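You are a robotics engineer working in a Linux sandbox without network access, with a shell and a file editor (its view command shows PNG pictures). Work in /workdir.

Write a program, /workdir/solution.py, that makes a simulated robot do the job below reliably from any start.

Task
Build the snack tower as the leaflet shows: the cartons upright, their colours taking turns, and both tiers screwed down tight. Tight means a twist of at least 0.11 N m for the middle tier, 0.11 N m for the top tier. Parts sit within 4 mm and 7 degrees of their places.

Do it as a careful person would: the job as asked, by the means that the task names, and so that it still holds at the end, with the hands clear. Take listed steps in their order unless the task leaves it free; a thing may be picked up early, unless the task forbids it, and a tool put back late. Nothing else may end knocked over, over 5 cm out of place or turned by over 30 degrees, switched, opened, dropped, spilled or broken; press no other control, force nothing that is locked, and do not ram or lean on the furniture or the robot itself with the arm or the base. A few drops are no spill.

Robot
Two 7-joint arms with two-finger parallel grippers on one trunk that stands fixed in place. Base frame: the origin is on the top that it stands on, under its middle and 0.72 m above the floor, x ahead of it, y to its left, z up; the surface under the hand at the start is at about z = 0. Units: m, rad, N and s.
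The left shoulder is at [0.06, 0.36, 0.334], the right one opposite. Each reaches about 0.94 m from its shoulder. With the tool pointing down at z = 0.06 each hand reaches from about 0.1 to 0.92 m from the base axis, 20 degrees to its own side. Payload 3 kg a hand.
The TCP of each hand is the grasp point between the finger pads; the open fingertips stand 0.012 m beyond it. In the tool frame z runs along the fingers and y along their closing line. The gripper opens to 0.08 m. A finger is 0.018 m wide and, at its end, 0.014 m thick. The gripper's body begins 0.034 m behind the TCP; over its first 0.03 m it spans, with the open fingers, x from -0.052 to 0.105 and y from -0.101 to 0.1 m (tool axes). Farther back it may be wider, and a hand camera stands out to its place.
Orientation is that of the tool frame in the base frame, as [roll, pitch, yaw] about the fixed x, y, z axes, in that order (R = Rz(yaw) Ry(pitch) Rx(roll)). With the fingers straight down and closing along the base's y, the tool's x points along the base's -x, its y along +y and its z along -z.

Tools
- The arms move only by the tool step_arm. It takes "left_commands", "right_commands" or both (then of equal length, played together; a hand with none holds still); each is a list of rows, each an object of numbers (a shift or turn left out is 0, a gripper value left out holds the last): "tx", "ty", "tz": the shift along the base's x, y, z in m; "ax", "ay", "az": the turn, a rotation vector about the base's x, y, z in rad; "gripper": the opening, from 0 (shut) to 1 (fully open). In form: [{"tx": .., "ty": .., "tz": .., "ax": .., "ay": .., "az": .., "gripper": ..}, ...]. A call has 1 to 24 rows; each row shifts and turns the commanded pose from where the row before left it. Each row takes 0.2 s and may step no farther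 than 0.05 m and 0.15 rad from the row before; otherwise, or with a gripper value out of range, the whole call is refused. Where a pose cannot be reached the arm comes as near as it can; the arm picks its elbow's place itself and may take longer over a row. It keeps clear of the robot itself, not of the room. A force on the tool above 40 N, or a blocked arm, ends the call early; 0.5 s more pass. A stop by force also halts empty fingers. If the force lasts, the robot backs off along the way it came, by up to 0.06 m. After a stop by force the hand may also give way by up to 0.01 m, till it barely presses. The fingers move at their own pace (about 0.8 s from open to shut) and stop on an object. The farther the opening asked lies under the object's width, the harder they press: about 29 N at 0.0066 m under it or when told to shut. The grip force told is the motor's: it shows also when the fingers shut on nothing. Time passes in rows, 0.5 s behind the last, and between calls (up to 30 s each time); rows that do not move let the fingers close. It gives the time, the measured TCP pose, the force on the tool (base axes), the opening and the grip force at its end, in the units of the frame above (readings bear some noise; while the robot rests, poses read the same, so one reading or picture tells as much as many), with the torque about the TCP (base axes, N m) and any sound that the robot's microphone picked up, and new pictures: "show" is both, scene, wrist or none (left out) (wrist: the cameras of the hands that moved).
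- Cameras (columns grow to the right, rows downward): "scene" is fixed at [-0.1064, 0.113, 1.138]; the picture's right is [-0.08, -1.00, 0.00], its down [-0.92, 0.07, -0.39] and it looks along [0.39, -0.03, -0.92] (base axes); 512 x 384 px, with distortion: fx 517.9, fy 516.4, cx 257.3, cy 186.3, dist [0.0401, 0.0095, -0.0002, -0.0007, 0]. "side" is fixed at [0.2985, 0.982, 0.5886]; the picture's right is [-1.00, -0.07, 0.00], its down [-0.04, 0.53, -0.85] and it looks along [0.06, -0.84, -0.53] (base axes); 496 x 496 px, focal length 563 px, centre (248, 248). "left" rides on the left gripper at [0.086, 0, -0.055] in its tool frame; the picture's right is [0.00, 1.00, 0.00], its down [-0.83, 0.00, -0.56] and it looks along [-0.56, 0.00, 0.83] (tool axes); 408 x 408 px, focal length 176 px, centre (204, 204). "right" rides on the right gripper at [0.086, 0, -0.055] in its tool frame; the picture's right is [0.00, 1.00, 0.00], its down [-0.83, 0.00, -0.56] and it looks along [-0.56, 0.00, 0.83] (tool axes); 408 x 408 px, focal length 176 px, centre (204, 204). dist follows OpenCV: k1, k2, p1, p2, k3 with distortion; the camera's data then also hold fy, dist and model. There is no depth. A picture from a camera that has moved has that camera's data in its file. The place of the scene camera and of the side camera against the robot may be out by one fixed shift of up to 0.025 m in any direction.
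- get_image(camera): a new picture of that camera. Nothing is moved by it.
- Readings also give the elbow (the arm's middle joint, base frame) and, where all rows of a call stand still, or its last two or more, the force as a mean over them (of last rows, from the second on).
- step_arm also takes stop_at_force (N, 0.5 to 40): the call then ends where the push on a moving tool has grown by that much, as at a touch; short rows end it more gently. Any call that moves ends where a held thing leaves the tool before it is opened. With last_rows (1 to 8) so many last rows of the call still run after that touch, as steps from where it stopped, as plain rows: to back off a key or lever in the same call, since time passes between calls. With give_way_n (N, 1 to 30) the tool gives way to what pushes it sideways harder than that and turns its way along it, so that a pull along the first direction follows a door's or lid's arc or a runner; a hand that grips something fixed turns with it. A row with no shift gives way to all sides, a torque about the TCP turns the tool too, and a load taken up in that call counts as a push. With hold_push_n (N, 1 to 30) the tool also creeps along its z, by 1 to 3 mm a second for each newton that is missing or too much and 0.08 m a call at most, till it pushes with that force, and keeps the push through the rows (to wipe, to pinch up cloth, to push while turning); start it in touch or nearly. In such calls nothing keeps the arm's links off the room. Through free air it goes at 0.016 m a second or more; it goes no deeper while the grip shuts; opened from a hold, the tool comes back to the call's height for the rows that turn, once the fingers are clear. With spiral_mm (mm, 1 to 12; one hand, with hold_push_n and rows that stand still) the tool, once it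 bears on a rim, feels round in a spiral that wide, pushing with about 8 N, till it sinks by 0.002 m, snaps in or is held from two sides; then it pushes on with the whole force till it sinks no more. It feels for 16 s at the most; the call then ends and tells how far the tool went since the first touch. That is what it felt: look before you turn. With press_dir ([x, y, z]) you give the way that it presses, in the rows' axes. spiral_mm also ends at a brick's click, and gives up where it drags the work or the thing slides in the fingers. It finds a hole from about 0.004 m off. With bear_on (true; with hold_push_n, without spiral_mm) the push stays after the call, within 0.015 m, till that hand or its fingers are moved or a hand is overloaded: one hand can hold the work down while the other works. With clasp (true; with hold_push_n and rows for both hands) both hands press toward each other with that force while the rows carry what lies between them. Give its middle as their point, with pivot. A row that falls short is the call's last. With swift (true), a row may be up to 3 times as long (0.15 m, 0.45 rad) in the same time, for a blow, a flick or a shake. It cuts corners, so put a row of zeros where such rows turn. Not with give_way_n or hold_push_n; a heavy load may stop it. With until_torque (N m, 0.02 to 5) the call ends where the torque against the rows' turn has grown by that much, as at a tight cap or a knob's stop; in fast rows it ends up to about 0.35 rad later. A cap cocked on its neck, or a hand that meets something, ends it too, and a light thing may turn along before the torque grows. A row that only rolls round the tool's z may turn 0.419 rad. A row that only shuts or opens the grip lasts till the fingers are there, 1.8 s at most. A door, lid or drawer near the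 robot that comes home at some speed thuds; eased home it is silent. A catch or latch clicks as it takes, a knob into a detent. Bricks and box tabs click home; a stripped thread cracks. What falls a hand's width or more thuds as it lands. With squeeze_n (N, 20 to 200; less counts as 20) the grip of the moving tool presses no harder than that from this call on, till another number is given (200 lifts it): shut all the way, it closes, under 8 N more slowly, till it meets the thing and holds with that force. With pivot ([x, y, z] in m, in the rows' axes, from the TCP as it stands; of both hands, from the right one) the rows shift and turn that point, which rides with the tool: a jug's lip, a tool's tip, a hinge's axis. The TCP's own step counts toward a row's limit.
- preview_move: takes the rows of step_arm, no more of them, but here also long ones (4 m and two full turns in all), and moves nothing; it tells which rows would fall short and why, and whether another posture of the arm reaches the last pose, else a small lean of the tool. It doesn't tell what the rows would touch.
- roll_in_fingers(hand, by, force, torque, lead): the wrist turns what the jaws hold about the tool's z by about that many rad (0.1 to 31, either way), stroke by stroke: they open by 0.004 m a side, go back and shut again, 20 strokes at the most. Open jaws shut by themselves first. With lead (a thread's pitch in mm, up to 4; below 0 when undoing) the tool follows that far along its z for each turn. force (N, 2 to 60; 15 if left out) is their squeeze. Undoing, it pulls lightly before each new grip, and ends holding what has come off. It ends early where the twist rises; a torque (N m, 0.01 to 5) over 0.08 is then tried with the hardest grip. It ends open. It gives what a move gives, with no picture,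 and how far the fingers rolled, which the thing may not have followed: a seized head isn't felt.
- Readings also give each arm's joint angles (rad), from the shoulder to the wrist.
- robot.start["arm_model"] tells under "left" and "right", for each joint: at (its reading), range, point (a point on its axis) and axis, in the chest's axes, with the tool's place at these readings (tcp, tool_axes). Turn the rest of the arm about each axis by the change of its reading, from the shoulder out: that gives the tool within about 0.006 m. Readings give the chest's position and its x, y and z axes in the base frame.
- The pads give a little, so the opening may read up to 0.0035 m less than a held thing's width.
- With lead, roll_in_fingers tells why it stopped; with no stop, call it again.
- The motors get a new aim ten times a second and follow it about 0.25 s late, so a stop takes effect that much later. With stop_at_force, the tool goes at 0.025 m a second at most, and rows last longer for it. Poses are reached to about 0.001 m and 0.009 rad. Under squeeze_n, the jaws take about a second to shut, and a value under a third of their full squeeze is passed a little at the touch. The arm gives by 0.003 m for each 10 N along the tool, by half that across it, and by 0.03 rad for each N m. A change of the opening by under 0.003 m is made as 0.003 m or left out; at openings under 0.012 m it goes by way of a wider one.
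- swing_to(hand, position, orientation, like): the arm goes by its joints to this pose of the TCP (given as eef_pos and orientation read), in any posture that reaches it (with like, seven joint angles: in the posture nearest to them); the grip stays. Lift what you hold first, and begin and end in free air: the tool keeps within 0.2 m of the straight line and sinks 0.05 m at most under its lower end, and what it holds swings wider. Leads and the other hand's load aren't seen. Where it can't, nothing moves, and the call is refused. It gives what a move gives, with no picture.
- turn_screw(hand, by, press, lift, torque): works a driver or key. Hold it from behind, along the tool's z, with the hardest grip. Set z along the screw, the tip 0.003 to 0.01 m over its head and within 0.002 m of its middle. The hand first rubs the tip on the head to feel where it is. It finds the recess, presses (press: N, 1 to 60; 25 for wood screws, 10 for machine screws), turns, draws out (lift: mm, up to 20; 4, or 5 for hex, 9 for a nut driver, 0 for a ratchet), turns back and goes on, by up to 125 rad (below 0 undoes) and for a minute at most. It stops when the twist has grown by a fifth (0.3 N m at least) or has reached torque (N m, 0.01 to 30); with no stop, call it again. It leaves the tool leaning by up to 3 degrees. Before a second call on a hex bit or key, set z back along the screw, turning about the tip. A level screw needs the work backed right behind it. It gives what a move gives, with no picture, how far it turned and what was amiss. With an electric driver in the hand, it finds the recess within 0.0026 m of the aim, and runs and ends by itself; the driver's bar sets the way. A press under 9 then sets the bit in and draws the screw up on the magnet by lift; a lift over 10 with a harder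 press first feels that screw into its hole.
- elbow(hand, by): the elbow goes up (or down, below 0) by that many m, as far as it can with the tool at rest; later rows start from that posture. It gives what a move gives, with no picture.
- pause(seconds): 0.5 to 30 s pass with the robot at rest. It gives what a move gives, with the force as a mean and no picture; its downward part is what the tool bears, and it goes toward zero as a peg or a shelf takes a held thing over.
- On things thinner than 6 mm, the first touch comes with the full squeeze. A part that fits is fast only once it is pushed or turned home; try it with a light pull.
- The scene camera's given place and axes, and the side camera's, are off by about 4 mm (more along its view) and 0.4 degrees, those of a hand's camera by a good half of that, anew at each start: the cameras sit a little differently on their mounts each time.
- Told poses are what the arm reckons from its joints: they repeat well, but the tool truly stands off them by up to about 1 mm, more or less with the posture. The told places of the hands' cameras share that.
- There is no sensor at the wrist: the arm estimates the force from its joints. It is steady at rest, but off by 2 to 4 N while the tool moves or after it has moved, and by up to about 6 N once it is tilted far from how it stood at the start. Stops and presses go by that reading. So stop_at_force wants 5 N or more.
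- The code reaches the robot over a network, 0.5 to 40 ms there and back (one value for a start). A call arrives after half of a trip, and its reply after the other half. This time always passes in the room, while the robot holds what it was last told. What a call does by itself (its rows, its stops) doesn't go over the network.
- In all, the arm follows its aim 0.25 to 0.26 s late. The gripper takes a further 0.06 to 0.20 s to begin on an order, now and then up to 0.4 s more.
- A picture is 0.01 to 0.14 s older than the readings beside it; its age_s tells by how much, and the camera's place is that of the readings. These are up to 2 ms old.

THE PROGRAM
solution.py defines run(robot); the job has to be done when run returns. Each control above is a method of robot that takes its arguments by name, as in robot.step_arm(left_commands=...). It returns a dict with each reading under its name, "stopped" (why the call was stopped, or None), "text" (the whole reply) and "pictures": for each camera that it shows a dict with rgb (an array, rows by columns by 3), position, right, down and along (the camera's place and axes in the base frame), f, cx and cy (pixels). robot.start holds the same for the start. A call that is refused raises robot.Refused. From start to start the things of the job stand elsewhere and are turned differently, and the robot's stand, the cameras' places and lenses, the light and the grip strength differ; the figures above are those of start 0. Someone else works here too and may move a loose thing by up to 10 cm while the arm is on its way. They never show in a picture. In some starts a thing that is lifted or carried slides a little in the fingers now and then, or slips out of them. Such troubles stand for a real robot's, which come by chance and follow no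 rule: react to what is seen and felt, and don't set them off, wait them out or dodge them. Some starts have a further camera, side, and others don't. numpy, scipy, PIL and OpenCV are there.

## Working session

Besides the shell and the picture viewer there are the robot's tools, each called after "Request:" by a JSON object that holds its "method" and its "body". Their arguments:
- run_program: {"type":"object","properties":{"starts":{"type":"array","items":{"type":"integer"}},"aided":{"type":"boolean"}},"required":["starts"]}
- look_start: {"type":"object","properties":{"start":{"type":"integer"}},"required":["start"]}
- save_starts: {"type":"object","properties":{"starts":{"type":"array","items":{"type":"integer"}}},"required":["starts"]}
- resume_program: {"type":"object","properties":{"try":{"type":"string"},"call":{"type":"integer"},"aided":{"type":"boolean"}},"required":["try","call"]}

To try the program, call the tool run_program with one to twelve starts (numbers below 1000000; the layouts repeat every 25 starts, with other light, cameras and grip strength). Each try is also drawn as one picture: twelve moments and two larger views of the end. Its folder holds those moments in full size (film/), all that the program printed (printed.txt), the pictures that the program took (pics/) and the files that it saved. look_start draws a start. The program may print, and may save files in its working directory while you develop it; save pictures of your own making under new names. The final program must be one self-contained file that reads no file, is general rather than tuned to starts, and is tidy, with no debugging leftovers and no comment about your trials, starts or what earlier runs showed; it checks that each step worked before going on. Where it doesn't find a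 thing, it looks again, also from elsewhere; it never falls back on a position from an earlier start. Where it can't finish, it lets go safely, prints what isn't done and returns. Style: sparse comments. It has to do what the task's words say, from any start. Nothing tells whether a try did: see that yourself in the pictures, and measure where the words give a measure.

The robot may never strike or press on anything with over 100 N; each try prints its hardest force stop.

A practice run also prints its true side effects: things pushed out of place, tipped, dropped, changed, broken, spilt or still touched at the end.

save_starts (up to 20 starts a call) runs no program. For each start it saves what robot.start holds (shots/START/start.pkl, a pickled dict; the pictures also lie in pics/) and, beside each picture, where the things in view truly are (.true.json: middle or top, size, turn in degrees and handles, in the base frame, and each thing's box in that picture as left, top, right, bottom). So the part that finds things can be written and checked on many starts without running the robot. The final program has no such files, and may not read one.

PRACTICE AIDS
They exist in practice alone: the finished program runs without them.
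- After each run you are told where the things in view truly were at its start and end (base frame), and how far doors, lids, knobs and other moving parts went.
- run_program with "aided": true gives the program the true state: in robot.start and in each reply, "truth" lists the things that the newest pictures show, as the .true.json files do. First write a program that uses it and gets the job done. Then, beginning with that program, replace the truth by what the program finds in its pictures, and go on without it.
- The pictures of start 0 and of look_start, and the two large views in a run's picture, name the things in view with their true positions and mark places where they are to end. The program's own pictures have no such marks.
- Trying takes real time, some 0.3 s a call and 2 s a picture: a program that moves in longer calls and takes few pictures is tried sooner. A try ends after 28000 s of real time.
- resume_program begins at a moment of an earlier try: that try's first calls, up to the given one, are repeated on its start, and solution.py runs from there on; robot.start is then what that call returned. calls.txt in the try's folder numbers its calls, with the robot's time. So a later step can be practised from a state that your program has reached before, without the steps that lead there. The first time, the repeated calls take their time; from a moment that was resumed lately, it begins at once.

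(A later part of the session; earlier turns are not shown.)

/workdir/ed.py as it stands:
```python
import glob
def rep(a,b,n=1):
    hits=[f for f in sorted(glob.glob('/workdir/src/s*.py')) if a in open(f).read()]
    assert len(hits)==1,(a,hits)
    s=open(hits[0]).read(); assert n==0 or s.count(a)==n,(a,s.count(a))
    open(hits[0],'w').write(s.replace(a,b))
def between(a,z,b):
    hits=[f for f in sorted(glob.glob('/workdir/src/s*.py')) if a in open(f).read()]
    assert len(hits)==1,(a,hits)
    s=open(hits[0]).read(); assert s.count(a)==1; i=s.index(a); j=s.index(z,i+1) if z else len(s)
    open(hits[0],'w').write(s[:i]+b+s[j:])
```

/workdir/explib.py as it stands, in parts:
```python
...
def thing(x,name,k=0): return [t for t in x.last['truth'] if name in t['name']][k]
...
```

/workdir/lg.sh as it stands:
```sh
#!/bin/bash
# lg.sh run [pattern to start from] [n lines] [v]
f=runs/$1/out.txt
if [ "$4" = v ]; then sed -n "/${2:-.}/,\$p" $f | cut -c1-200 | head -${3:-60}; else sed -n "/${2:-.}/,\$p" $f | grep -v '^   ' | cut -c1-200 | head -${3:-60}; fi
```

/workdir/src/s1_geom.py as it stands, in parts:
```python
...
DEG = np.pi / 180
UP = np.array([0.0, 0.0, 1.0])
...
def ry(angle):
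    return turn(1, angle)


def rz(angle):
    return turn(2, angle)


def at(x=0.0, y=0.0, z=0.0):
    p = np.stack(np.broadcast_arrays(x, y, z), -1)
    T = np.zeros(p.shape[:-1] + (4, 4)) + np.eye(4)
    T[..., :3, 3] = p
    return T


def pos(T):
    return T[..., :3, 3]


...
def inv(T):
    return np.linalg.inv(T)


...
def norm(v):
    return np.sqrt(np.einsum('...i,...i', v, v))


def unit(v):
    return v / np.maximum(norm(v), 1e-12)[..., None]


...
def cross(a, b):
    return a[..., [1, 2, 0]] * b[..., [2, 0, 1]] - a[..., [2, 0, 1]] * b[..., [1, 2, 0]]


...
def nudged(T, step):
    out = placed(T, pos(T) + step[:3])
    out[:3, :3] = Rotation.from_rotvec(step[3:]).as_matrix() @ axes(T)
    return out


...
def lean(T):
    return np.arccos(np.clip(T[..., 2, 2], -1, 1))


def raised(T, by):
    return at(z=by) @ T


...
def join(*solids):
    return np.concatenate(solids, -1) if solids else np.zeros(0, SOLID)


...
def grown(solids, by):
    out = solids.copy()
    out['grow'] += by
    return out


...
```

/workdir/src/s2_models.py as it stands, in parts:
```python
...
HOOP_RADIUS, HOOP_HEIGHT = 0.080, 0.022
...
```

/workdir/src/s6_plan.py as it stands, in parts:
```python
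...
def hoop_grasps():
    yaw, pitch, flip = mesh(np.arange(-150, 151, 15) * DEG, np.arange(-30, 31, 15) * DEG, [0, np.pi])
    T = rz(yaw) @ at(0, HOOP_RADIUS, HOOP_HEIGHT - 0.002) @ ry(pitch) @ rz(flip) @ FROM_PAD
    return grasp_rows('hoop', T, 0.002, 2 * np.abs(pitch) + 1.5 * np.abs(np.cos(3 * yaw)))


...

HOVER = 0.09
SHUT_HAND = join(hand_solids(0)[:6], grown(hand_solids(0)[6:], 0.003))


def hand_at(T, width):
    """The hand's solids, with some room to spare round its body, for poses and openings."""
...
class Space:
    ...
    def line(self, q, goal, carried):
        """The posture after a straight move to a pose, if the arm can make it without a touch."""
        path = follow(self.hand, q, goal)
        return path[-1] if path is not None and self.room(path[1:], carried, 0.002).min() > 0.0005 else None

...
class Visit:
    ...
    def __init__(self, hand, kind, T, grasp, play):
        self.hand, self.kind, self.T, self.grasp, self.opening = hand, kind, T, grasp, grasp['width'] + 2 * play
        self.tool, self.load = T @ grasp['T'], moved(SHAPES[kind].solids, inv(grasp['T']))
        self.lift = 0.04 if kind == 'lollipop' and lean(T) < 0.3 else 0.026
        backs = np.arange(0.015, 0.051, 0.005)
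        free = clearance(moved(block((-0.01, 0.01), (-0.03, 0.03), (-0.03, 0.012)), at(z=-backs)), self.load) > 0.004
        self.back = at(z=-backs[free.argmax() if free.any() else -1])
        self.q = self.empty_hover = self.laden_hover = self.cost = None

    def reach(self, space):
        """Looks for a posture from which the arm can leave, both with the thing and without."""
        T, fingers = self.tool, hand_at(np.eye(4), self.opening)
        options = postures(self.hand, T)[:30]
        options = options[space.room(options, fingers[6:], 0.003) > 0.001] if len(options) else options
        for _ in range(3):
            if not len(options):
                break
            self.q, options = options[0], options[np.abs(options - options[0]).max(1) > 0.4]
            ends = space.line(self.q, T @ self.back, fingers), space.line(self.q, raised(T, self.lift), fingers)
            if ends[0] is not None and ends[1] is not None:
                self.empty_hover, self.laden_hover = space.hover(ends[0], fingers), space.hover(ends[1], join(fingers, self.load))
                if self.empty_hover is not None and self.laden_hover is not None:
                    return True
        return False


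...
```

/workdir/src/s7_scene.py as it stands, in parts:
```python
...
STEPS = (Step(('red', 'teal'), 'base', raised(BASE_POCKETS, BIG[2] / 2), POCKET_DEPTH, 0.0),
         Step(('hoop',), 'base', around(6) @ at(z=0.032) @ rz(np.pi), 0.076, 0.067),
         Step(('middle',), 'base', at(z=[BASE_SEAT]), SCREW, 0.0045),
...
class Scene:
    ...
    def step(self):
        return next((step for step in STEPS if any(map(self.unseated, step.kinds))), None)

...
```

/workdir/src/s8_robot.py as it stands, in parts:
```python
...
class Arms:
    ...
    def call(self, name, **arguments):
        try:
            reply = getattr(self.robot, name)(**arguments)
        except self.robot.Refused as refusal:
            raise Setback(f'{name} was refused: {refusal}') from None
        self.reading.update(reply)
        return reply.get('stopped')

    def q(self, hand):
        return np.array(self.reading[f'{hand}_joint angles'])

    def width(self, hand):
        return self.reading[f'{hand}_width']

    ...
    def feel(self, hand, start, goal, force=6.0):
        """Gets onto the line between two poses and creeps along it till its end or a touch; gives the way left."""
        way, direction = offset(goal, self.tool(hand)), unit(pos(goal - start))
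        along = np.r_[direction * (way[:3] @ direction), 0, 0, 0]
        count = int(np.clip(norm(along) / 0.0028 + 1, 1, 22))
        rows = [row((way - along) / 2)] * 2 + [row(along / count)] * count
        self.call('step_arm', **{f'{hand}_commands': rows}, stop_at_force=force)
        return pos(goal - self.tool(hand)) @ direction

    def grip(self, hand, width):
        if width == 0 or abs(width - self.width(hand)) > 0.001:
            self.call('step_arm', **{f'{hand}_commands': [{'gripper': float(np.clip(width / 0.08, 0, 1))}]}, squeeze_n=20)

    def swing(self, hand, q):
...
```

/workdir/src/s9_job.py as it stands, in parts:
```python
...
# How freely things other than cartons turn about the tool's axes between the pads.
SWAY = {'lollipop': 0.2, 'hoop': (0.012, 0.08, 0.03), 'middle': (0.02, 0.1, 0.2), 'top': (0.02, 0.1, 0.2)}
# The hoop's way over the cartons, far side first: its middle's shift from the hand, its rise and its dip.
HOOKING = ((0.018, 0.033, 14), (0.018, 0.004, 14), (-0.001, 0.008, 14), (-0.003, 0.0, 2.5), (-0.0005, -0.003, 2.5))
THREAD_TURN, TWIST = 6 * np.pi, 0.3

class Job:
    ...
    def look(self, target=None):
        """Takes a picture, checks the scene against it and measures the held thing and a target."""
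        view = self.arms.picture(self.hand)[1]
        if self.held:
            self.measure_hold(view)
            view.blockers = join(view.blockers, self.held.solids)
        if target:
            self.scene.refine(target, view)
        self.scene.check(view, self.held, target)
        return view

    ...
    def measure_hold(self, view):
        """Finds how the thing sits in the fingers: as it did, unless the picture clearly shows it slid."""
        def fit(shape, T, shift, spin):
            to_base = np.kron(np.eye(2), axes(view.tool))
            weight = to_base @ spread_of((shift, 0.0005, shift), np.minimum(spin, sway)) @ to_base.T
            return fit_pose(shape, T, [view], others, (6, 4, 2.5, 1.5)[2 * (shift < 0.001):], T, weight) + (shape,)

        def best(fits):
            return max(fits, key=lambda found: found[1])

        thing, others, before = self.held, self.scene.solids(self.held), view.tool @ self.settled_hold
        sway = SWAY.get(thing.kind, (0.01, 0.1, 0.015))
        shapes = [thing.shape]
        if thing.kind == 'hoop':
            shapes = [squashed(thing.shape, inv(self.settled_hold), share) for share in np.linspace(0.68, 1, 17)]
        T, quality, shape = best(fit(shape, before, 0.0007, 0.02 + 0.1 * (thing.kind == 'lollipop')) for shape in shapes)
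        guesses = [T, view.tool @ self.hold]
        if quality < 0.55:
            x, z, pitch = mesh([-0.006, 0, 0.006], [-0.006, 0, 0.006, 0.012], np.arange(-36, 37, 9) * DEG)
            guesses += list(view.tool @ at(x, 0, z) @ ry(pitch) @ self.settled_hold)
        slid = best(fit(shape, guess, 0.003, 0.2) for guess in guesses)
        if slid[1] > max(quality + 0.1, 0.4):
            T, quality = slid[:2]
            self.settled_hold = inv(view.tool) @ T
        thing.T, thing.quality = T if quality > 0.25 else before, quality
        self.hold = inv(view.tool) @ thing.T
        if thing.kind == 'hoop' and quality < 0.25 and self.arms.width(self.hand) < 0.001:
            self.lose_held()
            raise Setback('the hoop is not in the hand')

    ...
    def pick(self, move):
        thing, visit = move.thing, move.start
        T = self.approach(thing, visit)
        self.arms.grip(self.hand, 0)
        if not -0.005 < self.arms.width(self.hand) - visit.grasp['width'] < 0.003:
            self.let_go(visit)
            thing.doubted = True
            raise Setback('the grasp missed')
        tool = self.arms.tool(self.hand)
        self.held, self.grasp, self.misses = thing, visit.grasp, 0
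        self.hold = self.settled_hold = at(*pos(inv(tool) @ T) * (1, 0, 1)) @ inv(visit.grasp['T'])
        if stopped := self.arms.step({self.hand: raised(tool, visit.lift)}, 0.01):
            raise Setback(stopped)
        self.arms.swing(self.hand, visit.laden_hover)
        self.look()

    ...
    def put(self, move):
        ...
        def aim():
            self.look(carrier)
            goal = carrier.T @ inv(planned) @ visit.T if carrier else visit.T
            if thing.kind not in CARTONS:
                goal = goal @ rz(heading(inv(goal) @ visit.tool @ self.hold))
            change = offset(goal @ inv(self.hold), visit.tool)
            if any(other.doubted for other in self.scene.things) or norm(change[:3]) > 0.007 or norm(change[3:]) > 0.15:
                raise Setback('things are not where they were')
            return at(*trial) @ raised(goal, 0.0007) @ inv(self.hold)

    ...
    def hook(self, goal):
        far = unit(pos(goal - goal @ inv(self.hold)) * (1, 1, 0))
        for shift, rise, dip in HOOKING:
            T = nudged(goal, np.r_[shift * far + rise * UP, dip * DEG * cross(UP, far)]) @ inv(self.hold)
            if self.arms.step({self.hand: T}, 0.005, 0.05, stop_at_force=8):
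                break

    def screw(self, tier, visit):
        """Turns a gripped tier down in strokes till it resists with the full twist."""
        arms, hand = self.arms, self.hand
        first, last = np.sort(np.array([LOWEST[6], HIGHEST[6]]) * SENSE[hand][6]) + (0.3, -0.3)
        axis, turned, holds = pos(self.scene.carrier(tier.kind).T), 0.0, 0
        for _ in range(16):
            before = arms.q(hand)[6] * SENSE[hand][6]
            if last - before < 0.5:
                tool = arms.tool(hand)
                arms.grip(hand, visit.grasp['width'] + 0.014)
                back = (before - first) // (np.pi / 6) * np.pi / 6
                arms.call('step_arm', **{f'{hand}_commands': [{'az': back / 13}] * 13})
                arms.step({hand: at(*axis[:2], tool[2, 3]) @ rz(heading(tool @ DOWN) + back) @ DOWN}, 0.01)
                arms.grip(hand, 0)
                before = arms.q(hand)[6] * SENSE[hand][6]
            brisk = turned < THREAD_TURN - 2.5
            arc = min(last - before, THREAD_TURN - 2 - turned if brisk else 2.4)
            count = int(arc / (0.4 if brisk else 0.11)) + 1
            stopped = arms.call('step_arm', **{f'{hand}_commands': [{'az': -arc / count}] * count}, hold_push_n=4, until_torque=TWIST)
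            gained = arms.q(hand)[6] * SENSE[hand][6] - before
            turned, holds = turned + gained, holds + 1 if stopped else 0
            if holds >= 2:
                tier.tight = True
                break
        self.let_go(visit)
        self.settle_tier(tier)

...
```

```bash
cd /workdir
cat src/s4_find.py
```

```text
# ---------------------------------------------------------------- finding things

CELL = 0.003
GRID_X, GRID_Y = np.arange(0.0, 0.72, CELL), np.arange(-0.78, 0.80, CELL)
LEVEL = spread_of((0.02, 0.02, 0.0004), (0.003, 0.003, 0.4))
NEARLY_LEVEL = spread_of((0.02, 0.02, 0.003), (0.04, 0.04, 0.4))
HUES = {'red': (-10, 14, 0.42), 'pink': (-55, -10, 0.25), 'teal': (130, 197, 0.27), 'yellow': (36, 60, 0.56),
        'orange': (4, 26, 0.56)}


class Thing:
    def __init__(self, kind, T, quality=1.0, views=()):
        self.kind, self.shape, self.T, self.quality = kind, SHAPES[kind], T, quality
        self.views, self.doubted, self.seated, self.tight = list(views), False, False, False
        self.right_way_up, self.times_set_aside, self.false_alarms = 0.0, 0, 0

    @property
    def solids(self):
        return moved(self.shape.solids, self.T)


def solids_of(things):
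    return join(*[thing.solids for thing in things])


def hidden(view, points, solids):
    eye = pos(view.T)
    enter, leave = ray_spans(eye, points - eye, join(solids, view.blockers))
    return ((enter < leave) & (leave > 0) & (enter < 0.99)).any(1)


def best_views(views, point, count, solids=join()):
    """The views that show a point largest."""
    sizes = []
    for view in views:
        pixel, depth = view.project(point[None])
        sizes.append(1 / depth[0] if view.shows(pixel)[0] and not hidden(view, point[None], solids)[0] else 0)
    sizes = np.array(sizes) / [norm(pos(view.T) - point) for view in views]
    return [views[k] for k in np.argsort(-sizes)[:count] if sizes[k] > 0]


def cover(view, solids):
    """A mask of the pixels that solids take up."""
    mask = np.zeros(view.rgb.shape[:2], np.uint8)
    n = sphere_points(40)
    for s in solids:
        corner = np.sign(n) if not s['round'] else np.c_[unit(n[:, :2]), np.sign(n[:, 2])]
        pixels, depth = view.project(apply(s['T'], corner * s['half'] + n * s['grow'] * 1.06))
        if (depth > 0.02).sum() > 3:
            cv2.fillConvexPoly(mask, cv2.convexHull(np.round(pixels[depth > 0.02]).astype(np.int32)), 1)
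    return mask > 0


def unblocked(view):
    mask = ~cover(view, view.blockers)
    mask[BODY_ROW:] = False
    return mask


def on_plane(view, image, z, xs=GRID_X, ys=GRID_Y):
    """A picture laid on a level plane; zero where it doesn't reach."""
    K = np.array([[view.f, 0, view.centre[0]], [0, view.f, view.centre[1]], [0, 0, 1]])
    plane = np.stack([(0, ys[1] - ys[0], 0), (xs[1] - xs[0], 0, 0), (xs[0], ys[0], z) - pos(view.T)], 1)
    flat = cv2.warpPerspective(image, K @ axes(view.T).T @ plane, (len(ys), len(xs)),
                               flags=cv2.INTER_LINEAR | cv2.WARP_INVERSE_MAP)
    x, y = xs[:, None] - view.T[0, 3], ys - view.T[1, 3]
    flat[(x * x + y * y > 0.42 ** 2) | (x * view.T[0, 2] + y * view.T[1, 2] < (view.T[2, 3] - z) * view.T[2, 2])] = 0
    return flat


def outline_matches(kind, views, others, height, yaws, owners=(0,), count=3):
    """Level poses at which the upper edges of some of a shape's solids show up best."""
    shape = SHAPES[kind]
    e = shape.edges[np.isin(shape.edges['owner'], owners) & ((shape.edges['a'] + shape.edges['b'])[:, 2] > 0.9)]
    e = e[dot(e['a'], e['p']) > 0] if kind == 'hoop' else e
    e = e[::max(1, len(e) // 48)]
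    ways = around(16)[:, :2, 0]
    steps, seen = np.zeros((8, len(GRID_X), len(GRID_Y)), np.float32), 0.7
    for view in views:
        tone = np.log(view.rgb + 10) @ np.float32(TONES[shape.solids['paint'][owners[0]]])
        valid = np.float32(unblocked(view) & ~cover(view, others))
        tone, valid = cv2.split(on_plane(view, np.dstack([tone, valid]), height + e['p'][0, 2]))
        valid = cv2.erode(np.float32(valid > 0.99), np.ones((3, 3)))
        slope = [cv2.Sobel(tone, cv2.CV_32F, 1 - k, k) * valid / 3 for k in (1, 0)]
        steps += np.clip(-np.tensordot(np.float32(ways[:8]), slope, 1), -1, 1)
        seen = seen + valid
    pad = int(shape.radius / CELL) + 2
    steps = np.pad(np.concatenate([steps, -steps]) / seen, ((0, 0), (pad, pad), (pad, pad)))
    scores = np.zeros((len(yaws), len(GRID_X), len(GRID_Y)), np.float32)
    for score, yaw in zip(scores, yaws):
        cells = np.round(apply(rz(yaw), e['p']) / CELL).astype(int) + pad
        for (i, j, _), k in zip(cells, (apply(rz(yaw), e['a'] + e['b'])[:, :2] @ ways.T).argmax(1)):
            score += steps[k, i:i + len(GRID_X), j:j + len(GRID_Y)]
    poses = []
    for _ in range(count):
        k, i, j = np.unravel_index(scores.argmax(), scores.shape)
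        poses.append(at(GRID_X[i], GRID_Y[j], height) @ rz(yaws[k]))
        scores[:, max(i - 5, 0):i + 6, max(j - 5, 0):j + 6] = -1e9
    return poses


def best_fit(kind, poses, views, others, windows=(4, 2.5, 1.5), weight=LOOSE, count=5):
    things = []
    for T in poses:
        near = views if SHAPES[kind].radius > 0.15 else best_views(views, pos(T), count)
        things.append(Thing(kind, *fit_pose(SHAPES[kind], T, near, others, windows, weight=weight), near))
    return max(things, key=lambda thing: thing.quality)


def mean_tone(views, paint, points):
    total, count = 0.0, 1e-6
    for view in views:
        pixels = view.project(points)[0]
        total = total + np.log(lookup(view.rgb, pixels) + 10) @ TONES[paint] * view.shows(pixels)
        count = count + view.shows(pixels)
    return total / count + np.zeros(points.shape[:-1])


def with_best_heading(thing):
    """The pose turned so that the pockets, holes or bow lie where the views show them."""
    if thing.kind == 'hoop':
        paint, marks = 'purple', np.stack(mesh(np.linspace(-0.021, 0.021, 9), [-0.086, -0.091], [0.011, 0.018]), 1)
    else:
        e, solids = thing.shape.edges, thing.shape.solids
        e = e[(solids['paint'][e['owner']] == 'brown') & ((e['a'] + e['b'])[:, 2] > 0.9)]
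        paint, marks = 'brown', e['p'] - 0.001 * (e['a'] + e['b'])
    poses = thing.T @ around(180)
    return poses[mean_tone(thing.views, paint, apply(poses, marks)).mean(1).argmax()]


def find_round(kind, views, others):
    weight = LEVEL if kind == 'base' else NEARLY_LEVEL
    found = []
    for T in outline_matches(kind, views, others, 0 if kind == 'base' else BOARD, [0], range(24 if kind == 'hoop' else 1)):
        thing = Thing(kind, T, views=best_views(views, pos(T), 5))
        for windows in ((4, 2.5), (2.5, 1.5, 1.5)):
            thing = best_fit(kind, [with_best_heading(thing)], views, others, windows, weight)
        found.append(thing)
        if thing.quality > 0.6:
            break
    return max(found, key=lambda thing: thing.quality)


def find_straight(kind, views, others):
    if kind == 'holder':
        poses = outline_matches(kind, views, others, BOARD, np.arange(-30, 31, 2) * DEG, (1, 2, 3), 8)
        return best_fit(kind, poses, views, others, weight=LEVEL)
    yaws = [0] if kind == 'side table' else np.arange(-21, 22, 1.5) * DEG
    return best_fit(kind, outline_matches(kind, views, others, 0, yaws), views, others, (9, 5, 2.5), LEVEL)


def paint_masks(view):
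    hue, saturation, value = cv2.split(cv2.cvtColor(view.rgb, cv2.COLOR_RGB2HSV))
    return {paint: ((hue - low) % 360 < high - low) & (saturation > least) & (value * saturation > 20)
            for paint, (low, high, least) in HUES.items()}


def paint_volume(paint, views, others):
    """On a grid over the table: positive where all views show this paint, negative where one looks through."""
    heights = np.arange(0, 0.135, CELL)
    images, rough = [], 0
    for view in views:
        masks = paint_masks(view)
        own = cv2.morphologyEx(np.uint8(masks[paint]), cv2.MORPH_CLOSE, np.ones((5, 5)))
        own[cover(view, grown(others[others['paint'] == paint], 0.002))] = 0
        unsure = np.uint8(np.any(list(masks.values()), 0) | cover(view, others[others['paint'] == 'beige']))
        for contour in cv2.findContours(own, cv2.RETR_EXTERNAL, cv2.CHAIN_APPROX_SIMPLE)[0]:
            cv2.fillPoly(own, [contour], 1)
            cv2.fillConvexPoly(unsure, cv2.convexHull(contour), 1)
        unsure = cv2.morphologyEx(unsure, cv2.MORPH_CLOSE, np.ones((9, 9))) | cv2.dilate(own, np.ones((5, 5)))
        images.append(np.float32(np.dstack([own, (1 - own) * (1 - 0.9 * unsure)]) * unblocked(view)[..., None]))
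        rough = rough + np.array([on_plane(view, images[-1], z, GRID_X[::2], GRID_Y[::2]) for z in heights[3::3]])
    likely = np.argwhere((rough[..., 0] > 1.5) & (rough[..., 0] > 2 * rough[..., 1]))[:, 1:] * 2
    if not len(likely):
        return np.zeros((1, 1, 1), np.float32), np.zeros(3)
    low, high = np.maximum(likely.min(0) - 16, 0), likely.max(0) + 16
    xs, ys = GRID_X[low[0]:high[0]], GRID_Y[low[1]:high[1]]
    votes = np.stack([sum(on_plane(view, image, z, xs, ys) for view, image in zip(views, images)) for z in heights], 2)
    volume = np.maximum((votes[..., 0] - 3 * votes[..., 1] - 0.7) / (votes.sum(-1) + 1), -0.6)
    return volume, np.array([xs[0], ys[0], 0])


def in_volume(volume, corner, points):
    cells = np.round((points - corner) / CELL).astype(int)
    inside = ((cells >= 0) & (cells < volume.shape)).all(-1)
    return np.where(inside, volume[tuple(np.moveaxis(cells * inside[..., None], -1, 0))], -0.6)


def carve(volume, corner, solids):
    cells = np.argwhere(volume > -0.3)
    points = cells * CELL + corner
    for k in range(len(solids)):
        inside = norm(nearest_in(solids[k:k + 1], points) - points) <= solids['grow'][k] + 1e-9
        volume[tuple(cells[inside].T)] = -0.3


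def carton_guesses(size, volume, corner, seed, count=4):
    """Poses near a seed at which a box takes in most of the paint."""
    poses = np.array([rz(yaw) @ ry(tip) @ rz(roll) for tip in np.arange(0, 91, 15) * DEG
                      for yaw in np.linspace(0, 2 * np.pi, int(23 * np.sin(tip)) + 1, endpoint=False)
                      for roll in np.arange(0, 180, 15) * DEG if tip < 1.5 or yaw < 3.1])
    grid = np.stack(mesh([-0.4, 0, 0.4], [-0.33, 0.33], [-0.44, -0.15, 0.15, 0.44]), 1) * size
    moves = np.vstack([np.zeros(3), np.eye(3), -np.eye(3)])
    centres = np.tile(seed, (len(poses), 1))
    first = np.stack(mesh([-0.22, 0, 0.22], [0], np.linspace(-0.36, 0.36, 5)), 1) * size
    for shifts, keep in ((first, 500), (moves * 0.005, 300), (moves * 0.004, 200), (moves * 0.003, 100), (moves * 0.002, 100)):
        tried = centres[:, None] + apply(poses, shifts)
        scores = in_volume(volume, corner, tried[:, :, None] + apply(poses, grid)[:, None]).mean(2)
        rise = np.abs(poses[:, None, 2, :3])
        scores += 0.06 * (rise.max(2) > 0.99) - np.clip(5 * np.abs(tried[..., 2] - rise @ size / 2 - 0.004), 0.02, 0.08)
        order = np.argsort(-scores.max(1))[:keep]
        poses, centres = poses[order], tried[order, scores[order].argmax(1)]
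    guesses = []
    for T, score in zip(placed(poses, centres), scores.max(1)[order]):
        if score > 0 and all(np.abs(np.diag(axes(T).T @ axes(G))).min() < 0.93 or norm(pos(T) - pos(G)) > 0.012
                             for G in guesses[:count]):
            guesses.append(T)
    return guesses[:count]


def lollipop_guesses(head, views, count=3):
    """Poses with the stick along the brightest lines that leave a head."""
    yaw, tip = mesh(np.arange(0, 360, 3) * DEG, np.array([0, 40, 55, 63, 70, 76, 82, 89, 96, 104]) * DEG)
    poses = at(*head) @ rz(yaw) @ ry(tip)
    sticks = apply(poses, -np.linspace(0.026, STICK - 0.004, 8)[:, None] * UP)
    scores = np.zeros(len(poses))
    for view in views:
        aside = 0.0045 * unit(cross(poses[:, None, :3, 2], sticks - pos(view.T)))
        left, middle, right = mean_tone([view], 'white', np.stack([sticks - aside, sticks, sticks + aside]))
        scores += np.clip(middle - np.maximum(left, right), 0, 1).mean(1)
    guesses = []
    for _ in range(count):
        guesses.append(poses[scores.argmax()])
        scores[poses[:, :3, 2] @ guesses[-1][:3, 2] > 0.95] = -1
    return guesses


def find_painted(kind, wanted, views, others):
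    """Up to so many cartons or lollipops of a kind, apart from those among the other solids."""
    volume, corner = paint_volume('orange' if kind == 'lollipop' else kind, views, others)
    carve(volume, corner, others[others['paint'] != 'brown'])
    found = []
    for _ in range(wanted + 5):
        smooth = ndimage.uniform_filter(volume, 4 if kind == 'lollipop' else 6, mode='constant')
        if smooth.max() < 0.05 or sum(thing.quality > 0.55 for thing in found) >= wanted:
            break
        seed = np.array(np.unravel_index(smooth.argmax(), smooth.shape)) * CELL + corner - CELL / 2
        if kind == 'lollipop':
            guesses = lollipop_guesses(seed, best_views(views, seed, 5))
        else:
            guesses = carton_guesses(CARTONS[kind], volume, corner, seed)
        taken = ball(seed, 0.018)
        if guesses:
            thing = best_fit(kind, guesses, views, join(others, solids_of(found)), (5, 3, 2))
            core = thing.shape.solids[0]
            inside = in_volume(volume, corner, apply(thing.T, sphere_points(60) * (0.9 * core['half'] + 0.5 * core['grow'])))
            thing.quality *= np.clip(0.6 + 1.3 * inside.mean(), 0, 1)
            if thing.quality > 0.3 and clearance(thing.solids[None], solids_of(found))[0] > -0.004:
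                found.append(thing)
                taken = join(ball(seed, 0.008), grown(thing.solids, 0.002))
        carve(volume, corner, taken)
    return sorted(found, key=lambda thing: -thing.quality)[:wanted]


def print_evidence(carton, views, others):
    """Positive where the pale disc of the print lies toward the carton's -z, as on an upright one."""
    size, total = CARTONS[carton.kind], 0.0
    for view in views:
        toward = (pos(view.T) - pos(carton.T)) @ axes(carton.T)
        spots = np.stack(mesh([-0.2, 0, 0.2], [np.sign(toward[1]) / 2], [0.11, 0.16, 0.21, 0.26]), 1) * size
        spots = apply(carton.T, np.vstack([spots, spots * (1, 1, -1)]))
        shown = (view.shows(view.project(spots)[0]) & ~hidden(view, spots, others)).reshape(2, -1).all(0)
        upper, lower = mean_tone([view], carton.kind, spots).reshape(2, -1)
        total += (np.clip(upper - lower, -1, 1) * shown).mean() * max(abs(unit(toward)[1]) - 0.12, 0) * 0.25 / norm(toward)
    return total
```

```bash
cd /workdir && cat mock.py
```

```text
"""mock.py layout [trouble seed]: kinematic stand-in for the simulator; log in runs/m<layout>/out.txt"""
import glob, sys, os, pickle, time
S=int(sys.argv[1]); SEED=int(sys.argv[2]) if len(sys.argv)>2 else 0
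d=f'/workdir/runs/m{S}'; os.system(f'rm -rf {d}; mkdir -p {d}'); os.chdir(d)
exec(''.join(open(f).read() for f in sorted(glob.glob('/workdir/src/s[0-9]*.py')))+open('/workdir/hooks.py').read()+'_LIMIT=500\n')
RGB=dict(red=(160,45,45),teal=(30,120,115),pink=(205,105,160),yellow=(205,170,40),purple=(105,55,150),orange=(200,75,35),brown=(55,42,35),beige=(165,158,145),white=(215,215,215),wood=(165,125,85),paper=(205,203,195),plain=(110,70,40),gold=(170,135,45),table=(62,64,67))
class Mock:
    class Refused(Exception): pass
    def __init__(s):
        s.w=Scene(); s.w.things=[Thing(k,T) for k,T in pickle.load(open(f'/workdir/worlds/{S}.pkl','rb'))]
        st=pickle.load(open(f'/workdir/shots/{S}/start.pkl','rb')); s.q={h:np.array(st[h+'_joint angles']) for h in HANDS}; s.wd={h:.08 for h in HANDS}
        s.held=None; s.t=0; s.rng=np.random.default_rng(SEED); s.notes=[]; s.start=s.reply(); s.moves=1
        for t in s.w.things: t.turned=0
    def note(s,m):
        _log('MOCK',m)
        if m not in s.notes: s.notes.append(m)
    def reply(s,stopped=None):
        s.t+=1; r=dict(time_s=s.t,stopped=stopped,text='',truth=[dict(name=t.kind,centre=_centre(t),tilt=round(lean(t.T)/DEG)) for t in s.w.things])
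        for h in HANDS:
            T=tool_at(h,s.q[h]); r.update({h+'_eef_pos':pos(T).tolist(),h+'_orientation':Rotation.from_matrix(axes(T)).as_euler('xyz').tolist(),h+'_ft_force':[0,0,0],h+'_torque':[0,0,s.tq if hasattr(s,'tq') else 0],h+'_width':s.wd[h],h+'_joint angles':s.q[h].tolist(),h+'_gripper_force':0})
        return r
    def get_image(s,camera):
        T=tool_at(camera,s.q[camera]); C=T@MOUNT; eye=pos(C); v,u=np.mgrid[:408,:408]; D=np.stack([(u-203.5)/176,(v-203.5)/176,0*u+1.],-1)@axes(C).T
        Z=np.where(D[...,2]<0,-(eye[2]+.0005)/np.minimum(D[...,2],-1e-6),9.); im=np.zeros((408,408,3))+RGB['table']; im[Z>1.2]=(170,172,168)
        for kind,sol in [(t.kind,t.solids) for t in s.w.things]+[('hand',moved(hand_solids(s.wd[camera])[:7],T))]:
            for k in range(len(sol)):
                o=sol[k]; c=apply(inv(C)@o['T'],np.stack(mesh(*[[-1,1]]*3),1)*(o['half']+o['grow']))
                if c[:,2].max()<.005: continue
                px=c[:,:2]/np.maximum(c[:,2:],.002)*176+204; a=np.clip(px.min(0)-1,0,408).astype(int); b=np.clip(px.max(0)+2,0,408).astype(int); sl=slice(a[1],b[1]),slice(a[0],b[0]); d=D[sl].reshape(-1,3)
                if not len(d): continue
                en,lv=[x[:,0] for x in ray_spans(eye,d,sol[k:k+1])]; hit=(en<lv)&(en>0)&(en<Z[sl].ravel()+.003*(o['half'][2]<.0002 and o['round']))
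                p=apply(inv(o['T']),eye+d[hit]*en[hit,None]); n=np.eye(3)[(np.abs(p)-o['half']).argmax(1)]*np.sign(p) if o['half'].any() else unit(p)
                if o['round']: n=np.where((np.abs(p[:,2])>o['half'][2]-1e-6)[:,None],UP*np.sign(p[:,2:]),unit(p*(1,1,0)))
                col=np.zeros((len(p),3))+RGB['gold' if kind=='base' and k<2 else o['paint'] or {'lollipop':'orange','hand':'white'}.get(kind,'beige')]
                if kind in CARTONS: col[(np.abs(n[:,1])>.5)&(np.hypot(p[:,0],p[:,2]+.185*CARTONS[kind][2])<.3*CARTONS[kind][0])]=(215,205,185)
                m=hit.reshape(Z[sl].shape); Z[sl][m]=en[hit]; im[sl][m]=col*(.75+.25*n@axes(o['T']).T@(.3,.2,.93))[:,None]
        im=cv2.GaussianBlur(im,None,.8)+s.rng.normal(0,1.5,im.shape)
        return dict(pictures={camera:dict(rgb=im.clip(0,255).astype(np.uint8),position=eye,right=C[:3,0],down=C[:3,1],along=C[:3,2],f=176,cx=204,cy=204)})
    def goto(s,h,q,pushing=False):
        was=tool_at(h,s.q[h]); s.q[h]=q; T=tool_at(h,q)
        if s.held and s.hh==h: s.held.T=T@s.hold
        A=join(arm_solids(h,q[None],hand_solids(s.wd[h]))[0][8:],*([s.held.solids] if s.held and not s.held.seated and not pushing else []))
        for t in s.w.things:
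            if t is not s.held and (c:=clearance(A[None],t.solids,.001)[0])<0:
                if pushing and s.wd[h]==0 and t in s.w.loose(): t.T=at(*pos(T-was)*(1,1,0))@t.T
                elif c<-.0025: s.note(f'HIT {t.kind}')
    def drop(s):
        t,s.held=s.held,None; step=STEP_OF[t.kind]
        if t.seated: return
        for seat in (s.w.carrier(t.kind).T@step.seats):
            e=inv(seat)@t.T
            if norm(pos(e)[:2])<.004 and -.004<e[2,3]<step.release+.004: t.seated=True; t.T=seat@rz(heading(e)); return
        if t.kind=='lollipop': t.T=at(*pos(t.T))@rz(np.arctan2(t.T[1,2],t.T[0,2]))@ry(82*DEG)
        low=t.solids[:1]; gap=low['T'][0,2,3]-extent(low,UP[None,None])[0,0]-s.w.ground(pos(t.T)[None])[0]
        if gap>.02:
            s.note('FELL '+t.kind)
            for r in np.arange(0,.2,.002):
                p=pos(t.T)*(1,1,0)+rz(s.rng.uniform(0,7))[:3,0]*r; T=at(*p)@at(z=s.w.ground(p[None])[0])@rz(s.rng.uniform(0,7))
                T=T@at(z=CARTONS[t.kind][1]/2)@rx(np.pi/2) if t.kind in CARTONS else T@at(z=HEAD)@ry(82*DEG) if t.kind=='lollipop' else T
                if clearance(moved(t.shape.solids,raised(T,.003))[None],s.w.solids(t))[0]>.001: break
            t.T=T
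        else: t.T=raised(t.T,-gap)
    def trouble(s,h):
        if not SEED: return
        if s.held and not s.held.seated and s.rng.random()<.04:
            s.hold=at(s.rng.normal(0,.002),0,s.rng.uniform(0,.004))@ry(s.rng.normal(0,.12)*(1,.4)[s.held.kind not in CARTONS])@s.hold; s.held.T=tool_at(h,s.q[h])@s.hold; s.note('slid '+s.held.kind)
        if s.held and not s.held.seated and s.rng.random()<.025: s.note('slip '+s.held.kind); s.drop(); s.wd[h]=0; return 'the held thing left the tool'
        if s.moves and s.rng.random()<.015:
            t=min(s.w.loose()+s.w.of('base'),key=lambda t:norm(pos(t.T-tool_at(h,s.q[h])))+9*(t is s.held)); grp=s.w.tower() if t.kind=='base' else [t]
            for _ in range(50):
                M=at(*pos(t.T)+rz(s.rng.uniform(0,7))[:3,0]*s.rng.uniform(.03,.1))@rz(s.rng.normal(0,.2))@at(*-pos(t.T))
                if s.w.ground(pos(M@t.T)[None])==s.w.ground(pos(t.T)[None]) and clearance(moved(solids_of(grp),raised(M,.004))[None],join(s.w.solids(*grp),moved(hand_solids(.08),tool_at(h,s.q[h]))))[0]>.003:
                    for g in grp: g.T=M@g.T
                    s.moves-=1; s.note('moved '+t.kind); break
    def swing_to(s,hand,position,orientation,like):
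        for q in np.linspace(s.q[hand],like,8)[1:]: s.goto(hand,q)
        return s.reply(s.trouble(hand))
    def pause(s,seconds): return s.reply()
    def step_arm(s,left_commands=(),right_commands=(),until_torque=None,swift=False,stop_at_force=None,**k):
        s.tq=0
        for h,rows in (('left',left_commands),('right',right_commands)):
            if len(rows)>24: raise s.Refused('too many rows')
            for r in rows:
                w=np.array([r.get(n,0) for n in ('tx','ty','tz','ax','ay','az')],float); T=tool_at(h,s.q[h])
                if norm(w[:3])>.05*(1+2*swift) or norm(w[3:])>(.45 if swift else .419 if not w[:5].any() else .15): raise s.Refused('row too long')
                if s.held and s.held.kind in TIERS and until_torque:
                    s.held.seated=True
                    if s.held.turned>18.8 and w[5]<0: s.tq=.5; return s.reply('stopped in row 1: the torque')
                    s.held.turned-=w[5]; w[2]=w[5]*.0015/6.283
                q=s.q[h]
                for aim in [nudged(T,w*f) for f in (.25,.5,.75,1,1,1)]: J,e=jacobian(h,q,aim); q=q+J@np.linalg.solve(J.T@J+1e-6*np.eye(6),e)
                if joint_margin(q)<0: s.note('LIMIT'); return s.reply()
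                s.goto(h,q,bool(stop_at_force))
                if 'gripper' in r:
                    if r['gripper']>0:
                        if s.held and s.hh==h: s.drop()
                        s.wd[h]=r['gripper']*.08
                    elif not s.held:
                        jaw=moved(block((-.004,.004),(-s.wd[h]/2,s.wd[h]/2),(-.002,.008)),T); s.wd[h]=0
                        for t in s.w.of(*STEP_OF):
                            if clearance(jaw[None],t.solids)[0]<0:
                                s.held,s.hh,s.hold=t,h,inv(T)@t.T; s.wd[h]={'hoop':.0018,'middle':.0298,'top':.039,'lollipop':.0197}.get(t.kind) or float(CARTONS[t.kind][np.abs(s.hold[1,:3]).argmax()])
                                if t.kind!='hoop': s.hold[1,3]=0
        return s.reply()
camera_skew=lambda *a: np.eye(4)
R=Mock(); run(R); L=open('out.txt').read()
print(S,SEED,'left:',[t.kind for t in R.w.loose()],'turned',[round(t.turned) for t in R.w.of(*TIERS)],'calls',R.t,'setbacks',L.count('SETBACK'),'aside',L.count('PUT aside'),'push',L.count('MOVE push'),R.notes,f'{time.time()-_T0:.0f}s')
```

```bash
cd /workdir && export OMP_NUM_THREADS=1 && cat > t1.py <<'E'
from ed import *
rep("""at(0, HOOP_RADIUS, HOOP_HEIGHT - 0.002) @ ry(pitch)""","""at(0, HOOP_RADIUS, 0.014) @ ry(pitch)""")
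rep("""2 * np.abs(pitch) + 1.5 * np.abs(np.cos(3 * yaw)))
""","""4 * np.abs(pitch) + 1.5 * np.abs(np.cos(3 * yaw)) + 0.5 * np.abs(np.sin(yaw)))


def dipped(T, tool, hoop, angle):
    \"\"\"A pose turned about its own origin so that the hoop's side away from the tool goes down.\"\"\"
    return nudged(T, np.r_[0, 0, 0, angle * unit(cross(hoop[:3, 2], pos(hoop - tool)))])
""")
rep("""        self.lift = 0.04 if kind == 'lollipop' and lean(T) < 0.3 else 0.026
""","""        self.lift = 0.04 if kind == 'lollipop' and lean(T) < 0.3 else 0.026 + 0.15 * lean(T) * (kind == 'hoop')
""")
rep("""            if ends[0] is not None and ends[1] is not None:
""","""            if self.kind == 'hoop':
                ends += space.line(self.q, dipped(raised(T, 0.01), T, self.T, -CANT), hand_at(np.eye(4), 0)[6:]),
            if all(end is not None for end in ends):
""")
rep("""HOVER = 0.09
""","""HOVER = 0.09
# The hoop goes out of round in a squeeze, so it is carried canted in a gap between the pads.
HOOP_GAP, CANT = 0.0036, 9 * DEG
""")
rep("""rz(np.pi), 0.076, 0.067)""","""rz(np.pi), 0.076, 0.0745)""")
rep("""    def grip(self, hand, width):
        if width == 0 or abs(width - self.width(hand)) > 0.001:
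            self.call('step_arm', **{f'{hand}_commands': [{'gripper': float(np.clip(width / 0.08, 0, 1))}]}, squeeze_n=20)
""","""    def grip(self, hand, width, squeeze=20):
        if width == 0 or abs(width - self.width(hand)) > 0.001:
            self.play(hand, [{'gripper': float(np.clip(width / 0.08, 0, 1))}], squeeze_n=squeeze)
""")
rep("""    def q(self, hand):""","""    def play(self, hand, rows, **options):
        return self.call('step_arm', **{f'{hand}_commands': rows}, **options)

    def q(self, hand):""")
rep("""self.call('step_arm', **{f'{hand}_commands': rows}, stop_at_force=force)""","""self.play(hand, rows, stop_at_force=force)""")
rep("""arms.call('step_arm', **{f'{hand}_commands': [{'az': back / 13}] * 13})""","""arms.play(hand, [{'az': back / 13}] * 13)""")
rep("""arms.call('step_arm', **{f'{hand}_commands': [{'az': -arc / count}] * count}, hold_push_n=4""","""arms.play(hand, [{'az': -arc / count}] * count, hold_push_n=4""")
rep("""'hoop': (0.012, 0.08, 0.03)""","""'hoop': (0.05, 0.08, 0.03)""")
between("HOOKING = ","THREAD_TURN,","""HOOKING = ((0.016, 0.03, 12), (0.016, 0, 12), (0.004, 0, 12), (0, 0, 5), (0, -0.006, 3))
""")
rep("np.linspace(0.68, 1, 17)","np.linspace(0.8, 1, 15)")
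rep("""        if thing.kind == 'hoop' and quality < 0.25 and self.arms.width(self.hand) < 0.001:""","""        if thing.kind == 'hoop' and quality < 0.35:""")
rep("""        self.arms.grip(self.hand, 0)
        if not -0.005 < self.arms.width(self.hand) - visit.grasp['width'] < 0.003:""","""        if thing.kind == 'hoop':
            self.arms.grip(self.hand, HOOP_GAP, squeeze=200)
        else:
            self.arms.grip(self.hand, 0)
        if not -0.005 < self.arms.width(self.hand) - visit.grasp['width'] < 0.003:""")
rep("""        if stopped := self.arms.step({self.hand: raised(tool, visit.lift)}, 0.01):""","""        if thing.kind == 'hoop':
            tool = dipped(raised(tool, 0.001), tool, thing.T, -CANT)
            self.arms.step({self.hand: tool}, 0.01, 0.03)
        if stopped := self.arms.step({self.hand: raised(tool, visit.lift)}, 0.01):""")
rep("""            T = nudged(goal, np.r_[shift * far + rise * UP, dip * DEG * cross(UP, far)]) @ inv(self.hold)
""","""            T = at(*shift * far + rise * UP) @ dipped(goal, goal @ inv(self.hold), goal, dip * DEG) @ inv(self.hold)
""")
rep("""join(view.blockers, self.held.solids)""","""join(view.blockers, grown(self.held.solids, 0.002))""")
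rep("""norm(change[:3]) > 0.007 or norm(change[3:]) > 0.15:""","""norm(change[:3]) > 0.007 or norm(change[3:]) > 0.17:""")
E
python t1.py && python - <<'E'
s=open('/workdir/mock.py').read()
s=s.replace("if r['gripper']>0:","if r['gripper']>0.05:").replace("'hoop':.0018","'hoop':.0038")
open('/workdir/mock.py','w').write(s)
E
(python mock.py 14 > o1.txt 2>&1 &) ; python mock.py 1 > o2.txt 2>&1; sleep 20; cat o1.txt o2.txt; ./lg.sh m1 'MOVE seat hoop' 40
```

```text
1 0 left: ['lollipop'] turned [19, 19] calls 335 setbacks 6 aside 1 push 1 ['HIT base', 'HIT parts board', 'HIT middle', 'HIT top'] 58s
MOVE seat hoop[ 0.535 -0.508  0.007] lean 0 -> [ 0.332 -0.095  0.108] lean 0 right cost 0.3 w2 tilt 0/0 [0.0s] real 34
  look v68 0.2s hoop q0.86 d(-0.1 -0.3 -0.7|0.0 0.0 176.0) err(12.8 -3.6 0.5) tilt 0.0/1;
SETBACK things are not where they were
MOVE seat hoop[ 0.535 -0.508  0.006] lean 0 -> [ 0.332 -0.095  0.108] lean 0 right cost 0.4 w2 tilt 0/0 [0.0s] real 34
  look v69 0.2s hoop q0.83 d(-0.1 0.0 -0.1|-0.0 -0.0 -176.0) err(0.1 0.2 0.4) tilt 0.0/1; DOUBT lollipop[ 0.24 -0.5   0.  ]
SETBACK things are not where they were
  look v70 0.1s DOUBT lollipop[ 0.24 -0.5   0.  ]
  look v71 0.1s
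MOVE seat hoop[ 0.535 -0.508  0.006] lean 0 -> [ 0.332 -0.095  0.108] lean 0 right cost 0.4 w2 tilt 0/0 [0.1s] real 34
  look v72 0.2s hoop q0.86 d(0.1 -0.1 0.1|0.0 0.0 0.0) err(0.1 0.1 0.6) tilt 0.0/1;
  look v73 0.2s hoop q0.84 d(-0.0 -0.1 -0.3|0.0 0.0 0.0) err(0.1 0.0 0.2) tilt 0.0/1;
MOCK HIT parts board
MOCK HIT parts board
MOCK HIT parts board
MOCK HIT parts board
  look v74 0.2s hold q0.77 (-0.3 -0.1 1.7|-0.9 -0.1 -0.0) err(-0.1 -0.2 -0.3) tilt 5.1/5;
 PUT seat hoop[ 0.538 -0.506  0.119] lean 5 -> [ 0.332 -0.095  0.108] lean 0 right cost 0.0 w2 tilt 1 [0.0s]
  look v75 0.2s hold q0.76 (-0.3 -0.1 1.7|-0.9 -0.1 -0.0) err(-0.2 0.0 -0.3) tilt 0.6/1; base q0.88 d(-0.0 0.0 -0.0|0.0 0.0 0.0) err(-0.1 -0.1 -0.1) tilt 0.0/0;
  look v76 0.3s hold q0.76 (-0.3 -0.1 1.7|-0.9 -0.1 0.0) err(-0.2 0.0 -0.3) tilt 0.0/0; base q0.88 d(0.1 -0.0 0.0|0.0 0.0 -0.0) err(-0.0 -0.2 -0.1) tilt 0.0/0;
  look v77 0.2s hold q0.73 (-0.2 0.0 1.8|-1.0 -0.0 -0.0) err(-0.1 -0.1 -0.2) tilt 2.9/3;
  look v78 0.2s hoop q0.86 d(-0.1 0.3 -0.1|0.0 0.0 -2.0) err(0.3 0.1 -0.2) tilt 0.0/0;
 SEATED hoop (-0.0 0.1 -0.1|0.0 0.0 0.0)
MOVE seat middle[ 0.343 -0.332  0.007] lean 0 -> [ 0.332 -0.095  0.118] lean 0 left cost 0.5 w30 tilt 0/0 [0.0s] real 36
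  look v79 0.2s middle q0.89 d(-0.1 0.2 0.3|0.0 0.0 0.0) err(-0.3 0.3 -0.3) tilt 0.0/0;
  look v80 0.2s middle q0.89 d(0.1 -0.1 0.1|0.0 0.0 0.0) err(-0.2 0.2 -0.2) tilt 0.0/0;
  look v81 0.2s hold q0.88 (-0.2 -0.3 -0.1|-0.3 0.1 -0.0) err(0.1 0.1 -0.1) tilt 0.2/0;
 PUT seat middle[ 0.343 -0.332  0.123] lean 0 -> [ 0.332 -0.095  0.118] lean 0 left cost 0.0 w30 tilt 0 [0.0s]
  look v82 0.2s hold q0.80 (-0.1 -0.3 -0.2|-0.3 0.0 -0.0) err(0.1 0.0 -0.0) tilt 0.6/1; base q0.87 d(0.0 -0.2 -0.2|0.0 0.0 -0.0) err(-0.0 -0.3 -0.3) tilt 0.0/0;
  look v83 0.2s hold q0.84 (-0.1 -0.3 -0.2|-0.3 -0.0 -0.0) err(0.1 -0.0 -0.0) tilt 0.0/0; base q0.89 d(-0.0 -0.0 -0.4|0.0 0.0 -0.0) err(-0.0 -0.3 -0.7) tilt 0.0/0;
  look v84 0.2s hold q0.84 (-0.1 -0.3 -0.2|-0.3 0.0 -0.0) err(0.1 0.0 -0.0) tilt 0.0/0;
 SEATED middle (0.4 -0.1 0.1|0.0 0.0 0.0)
MOVE seat pink[0.464 0.282 0.035] lean 1 -> [ 0.326 -0.047  0.145] lean 0 left cost 0.1 w38 tilt 1/0 [0.2s] real 39
  look v86 0.1s pink q0.94 d(-0.1 -0.1 -0.1|0.4 -0.0 -0.5) err(-0.1 -0.2 0.2) tilt 1.0/1;
  look v87 0.1s pink q0.94 d(0.1 0.0 0.1|0.1 -0.1 -0.1) err(-0.0 -0.1 0.3) tilt 1.2/1;
  look v88 0.1s hold q0.92 (0.1 -0.0 0.2|0.1 -0.1 0.1) err(-0.0 -0.2 0.2) tilt 1.4/1;
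 PUT seat pink[0.465 0.282 0.151] lean 1 -> [ 0.326 -0.047  0.145] lean 0 left cost 0.0 w38 tilt 0 [0.0s]
  look v89 0.2s hold q0.92 (0.1 -0.0 0.2|0.1 -0.1 0.1) err(0.1 -0.2 0.1) tilt 6.9/7; middle q0.88 d(0.3 -0.0 0.1|0.0 0.0 0.1) err(0.1 0.0 -0.6) tilt 0.0/0;
  look v90 0.2s hold q0.86 (0.1 -0.0 0.2|0.1 -0.1 0.0) err(0.0 -0.2 0.1) tilt 0.1/0; middle q0.90 d(-0.0 -0.0 0.3|0.0 0.0 0.0) err(0.0 0.0 -0.3) tilt 0.0/0;
  look v91 0.2s hold q0.86 (0.0 0.0 0.2|-0.0 -0.5 -0.1) err(-0.0 0.0 0.2) tilt 0.3/0;
MOCK HIT middle
```

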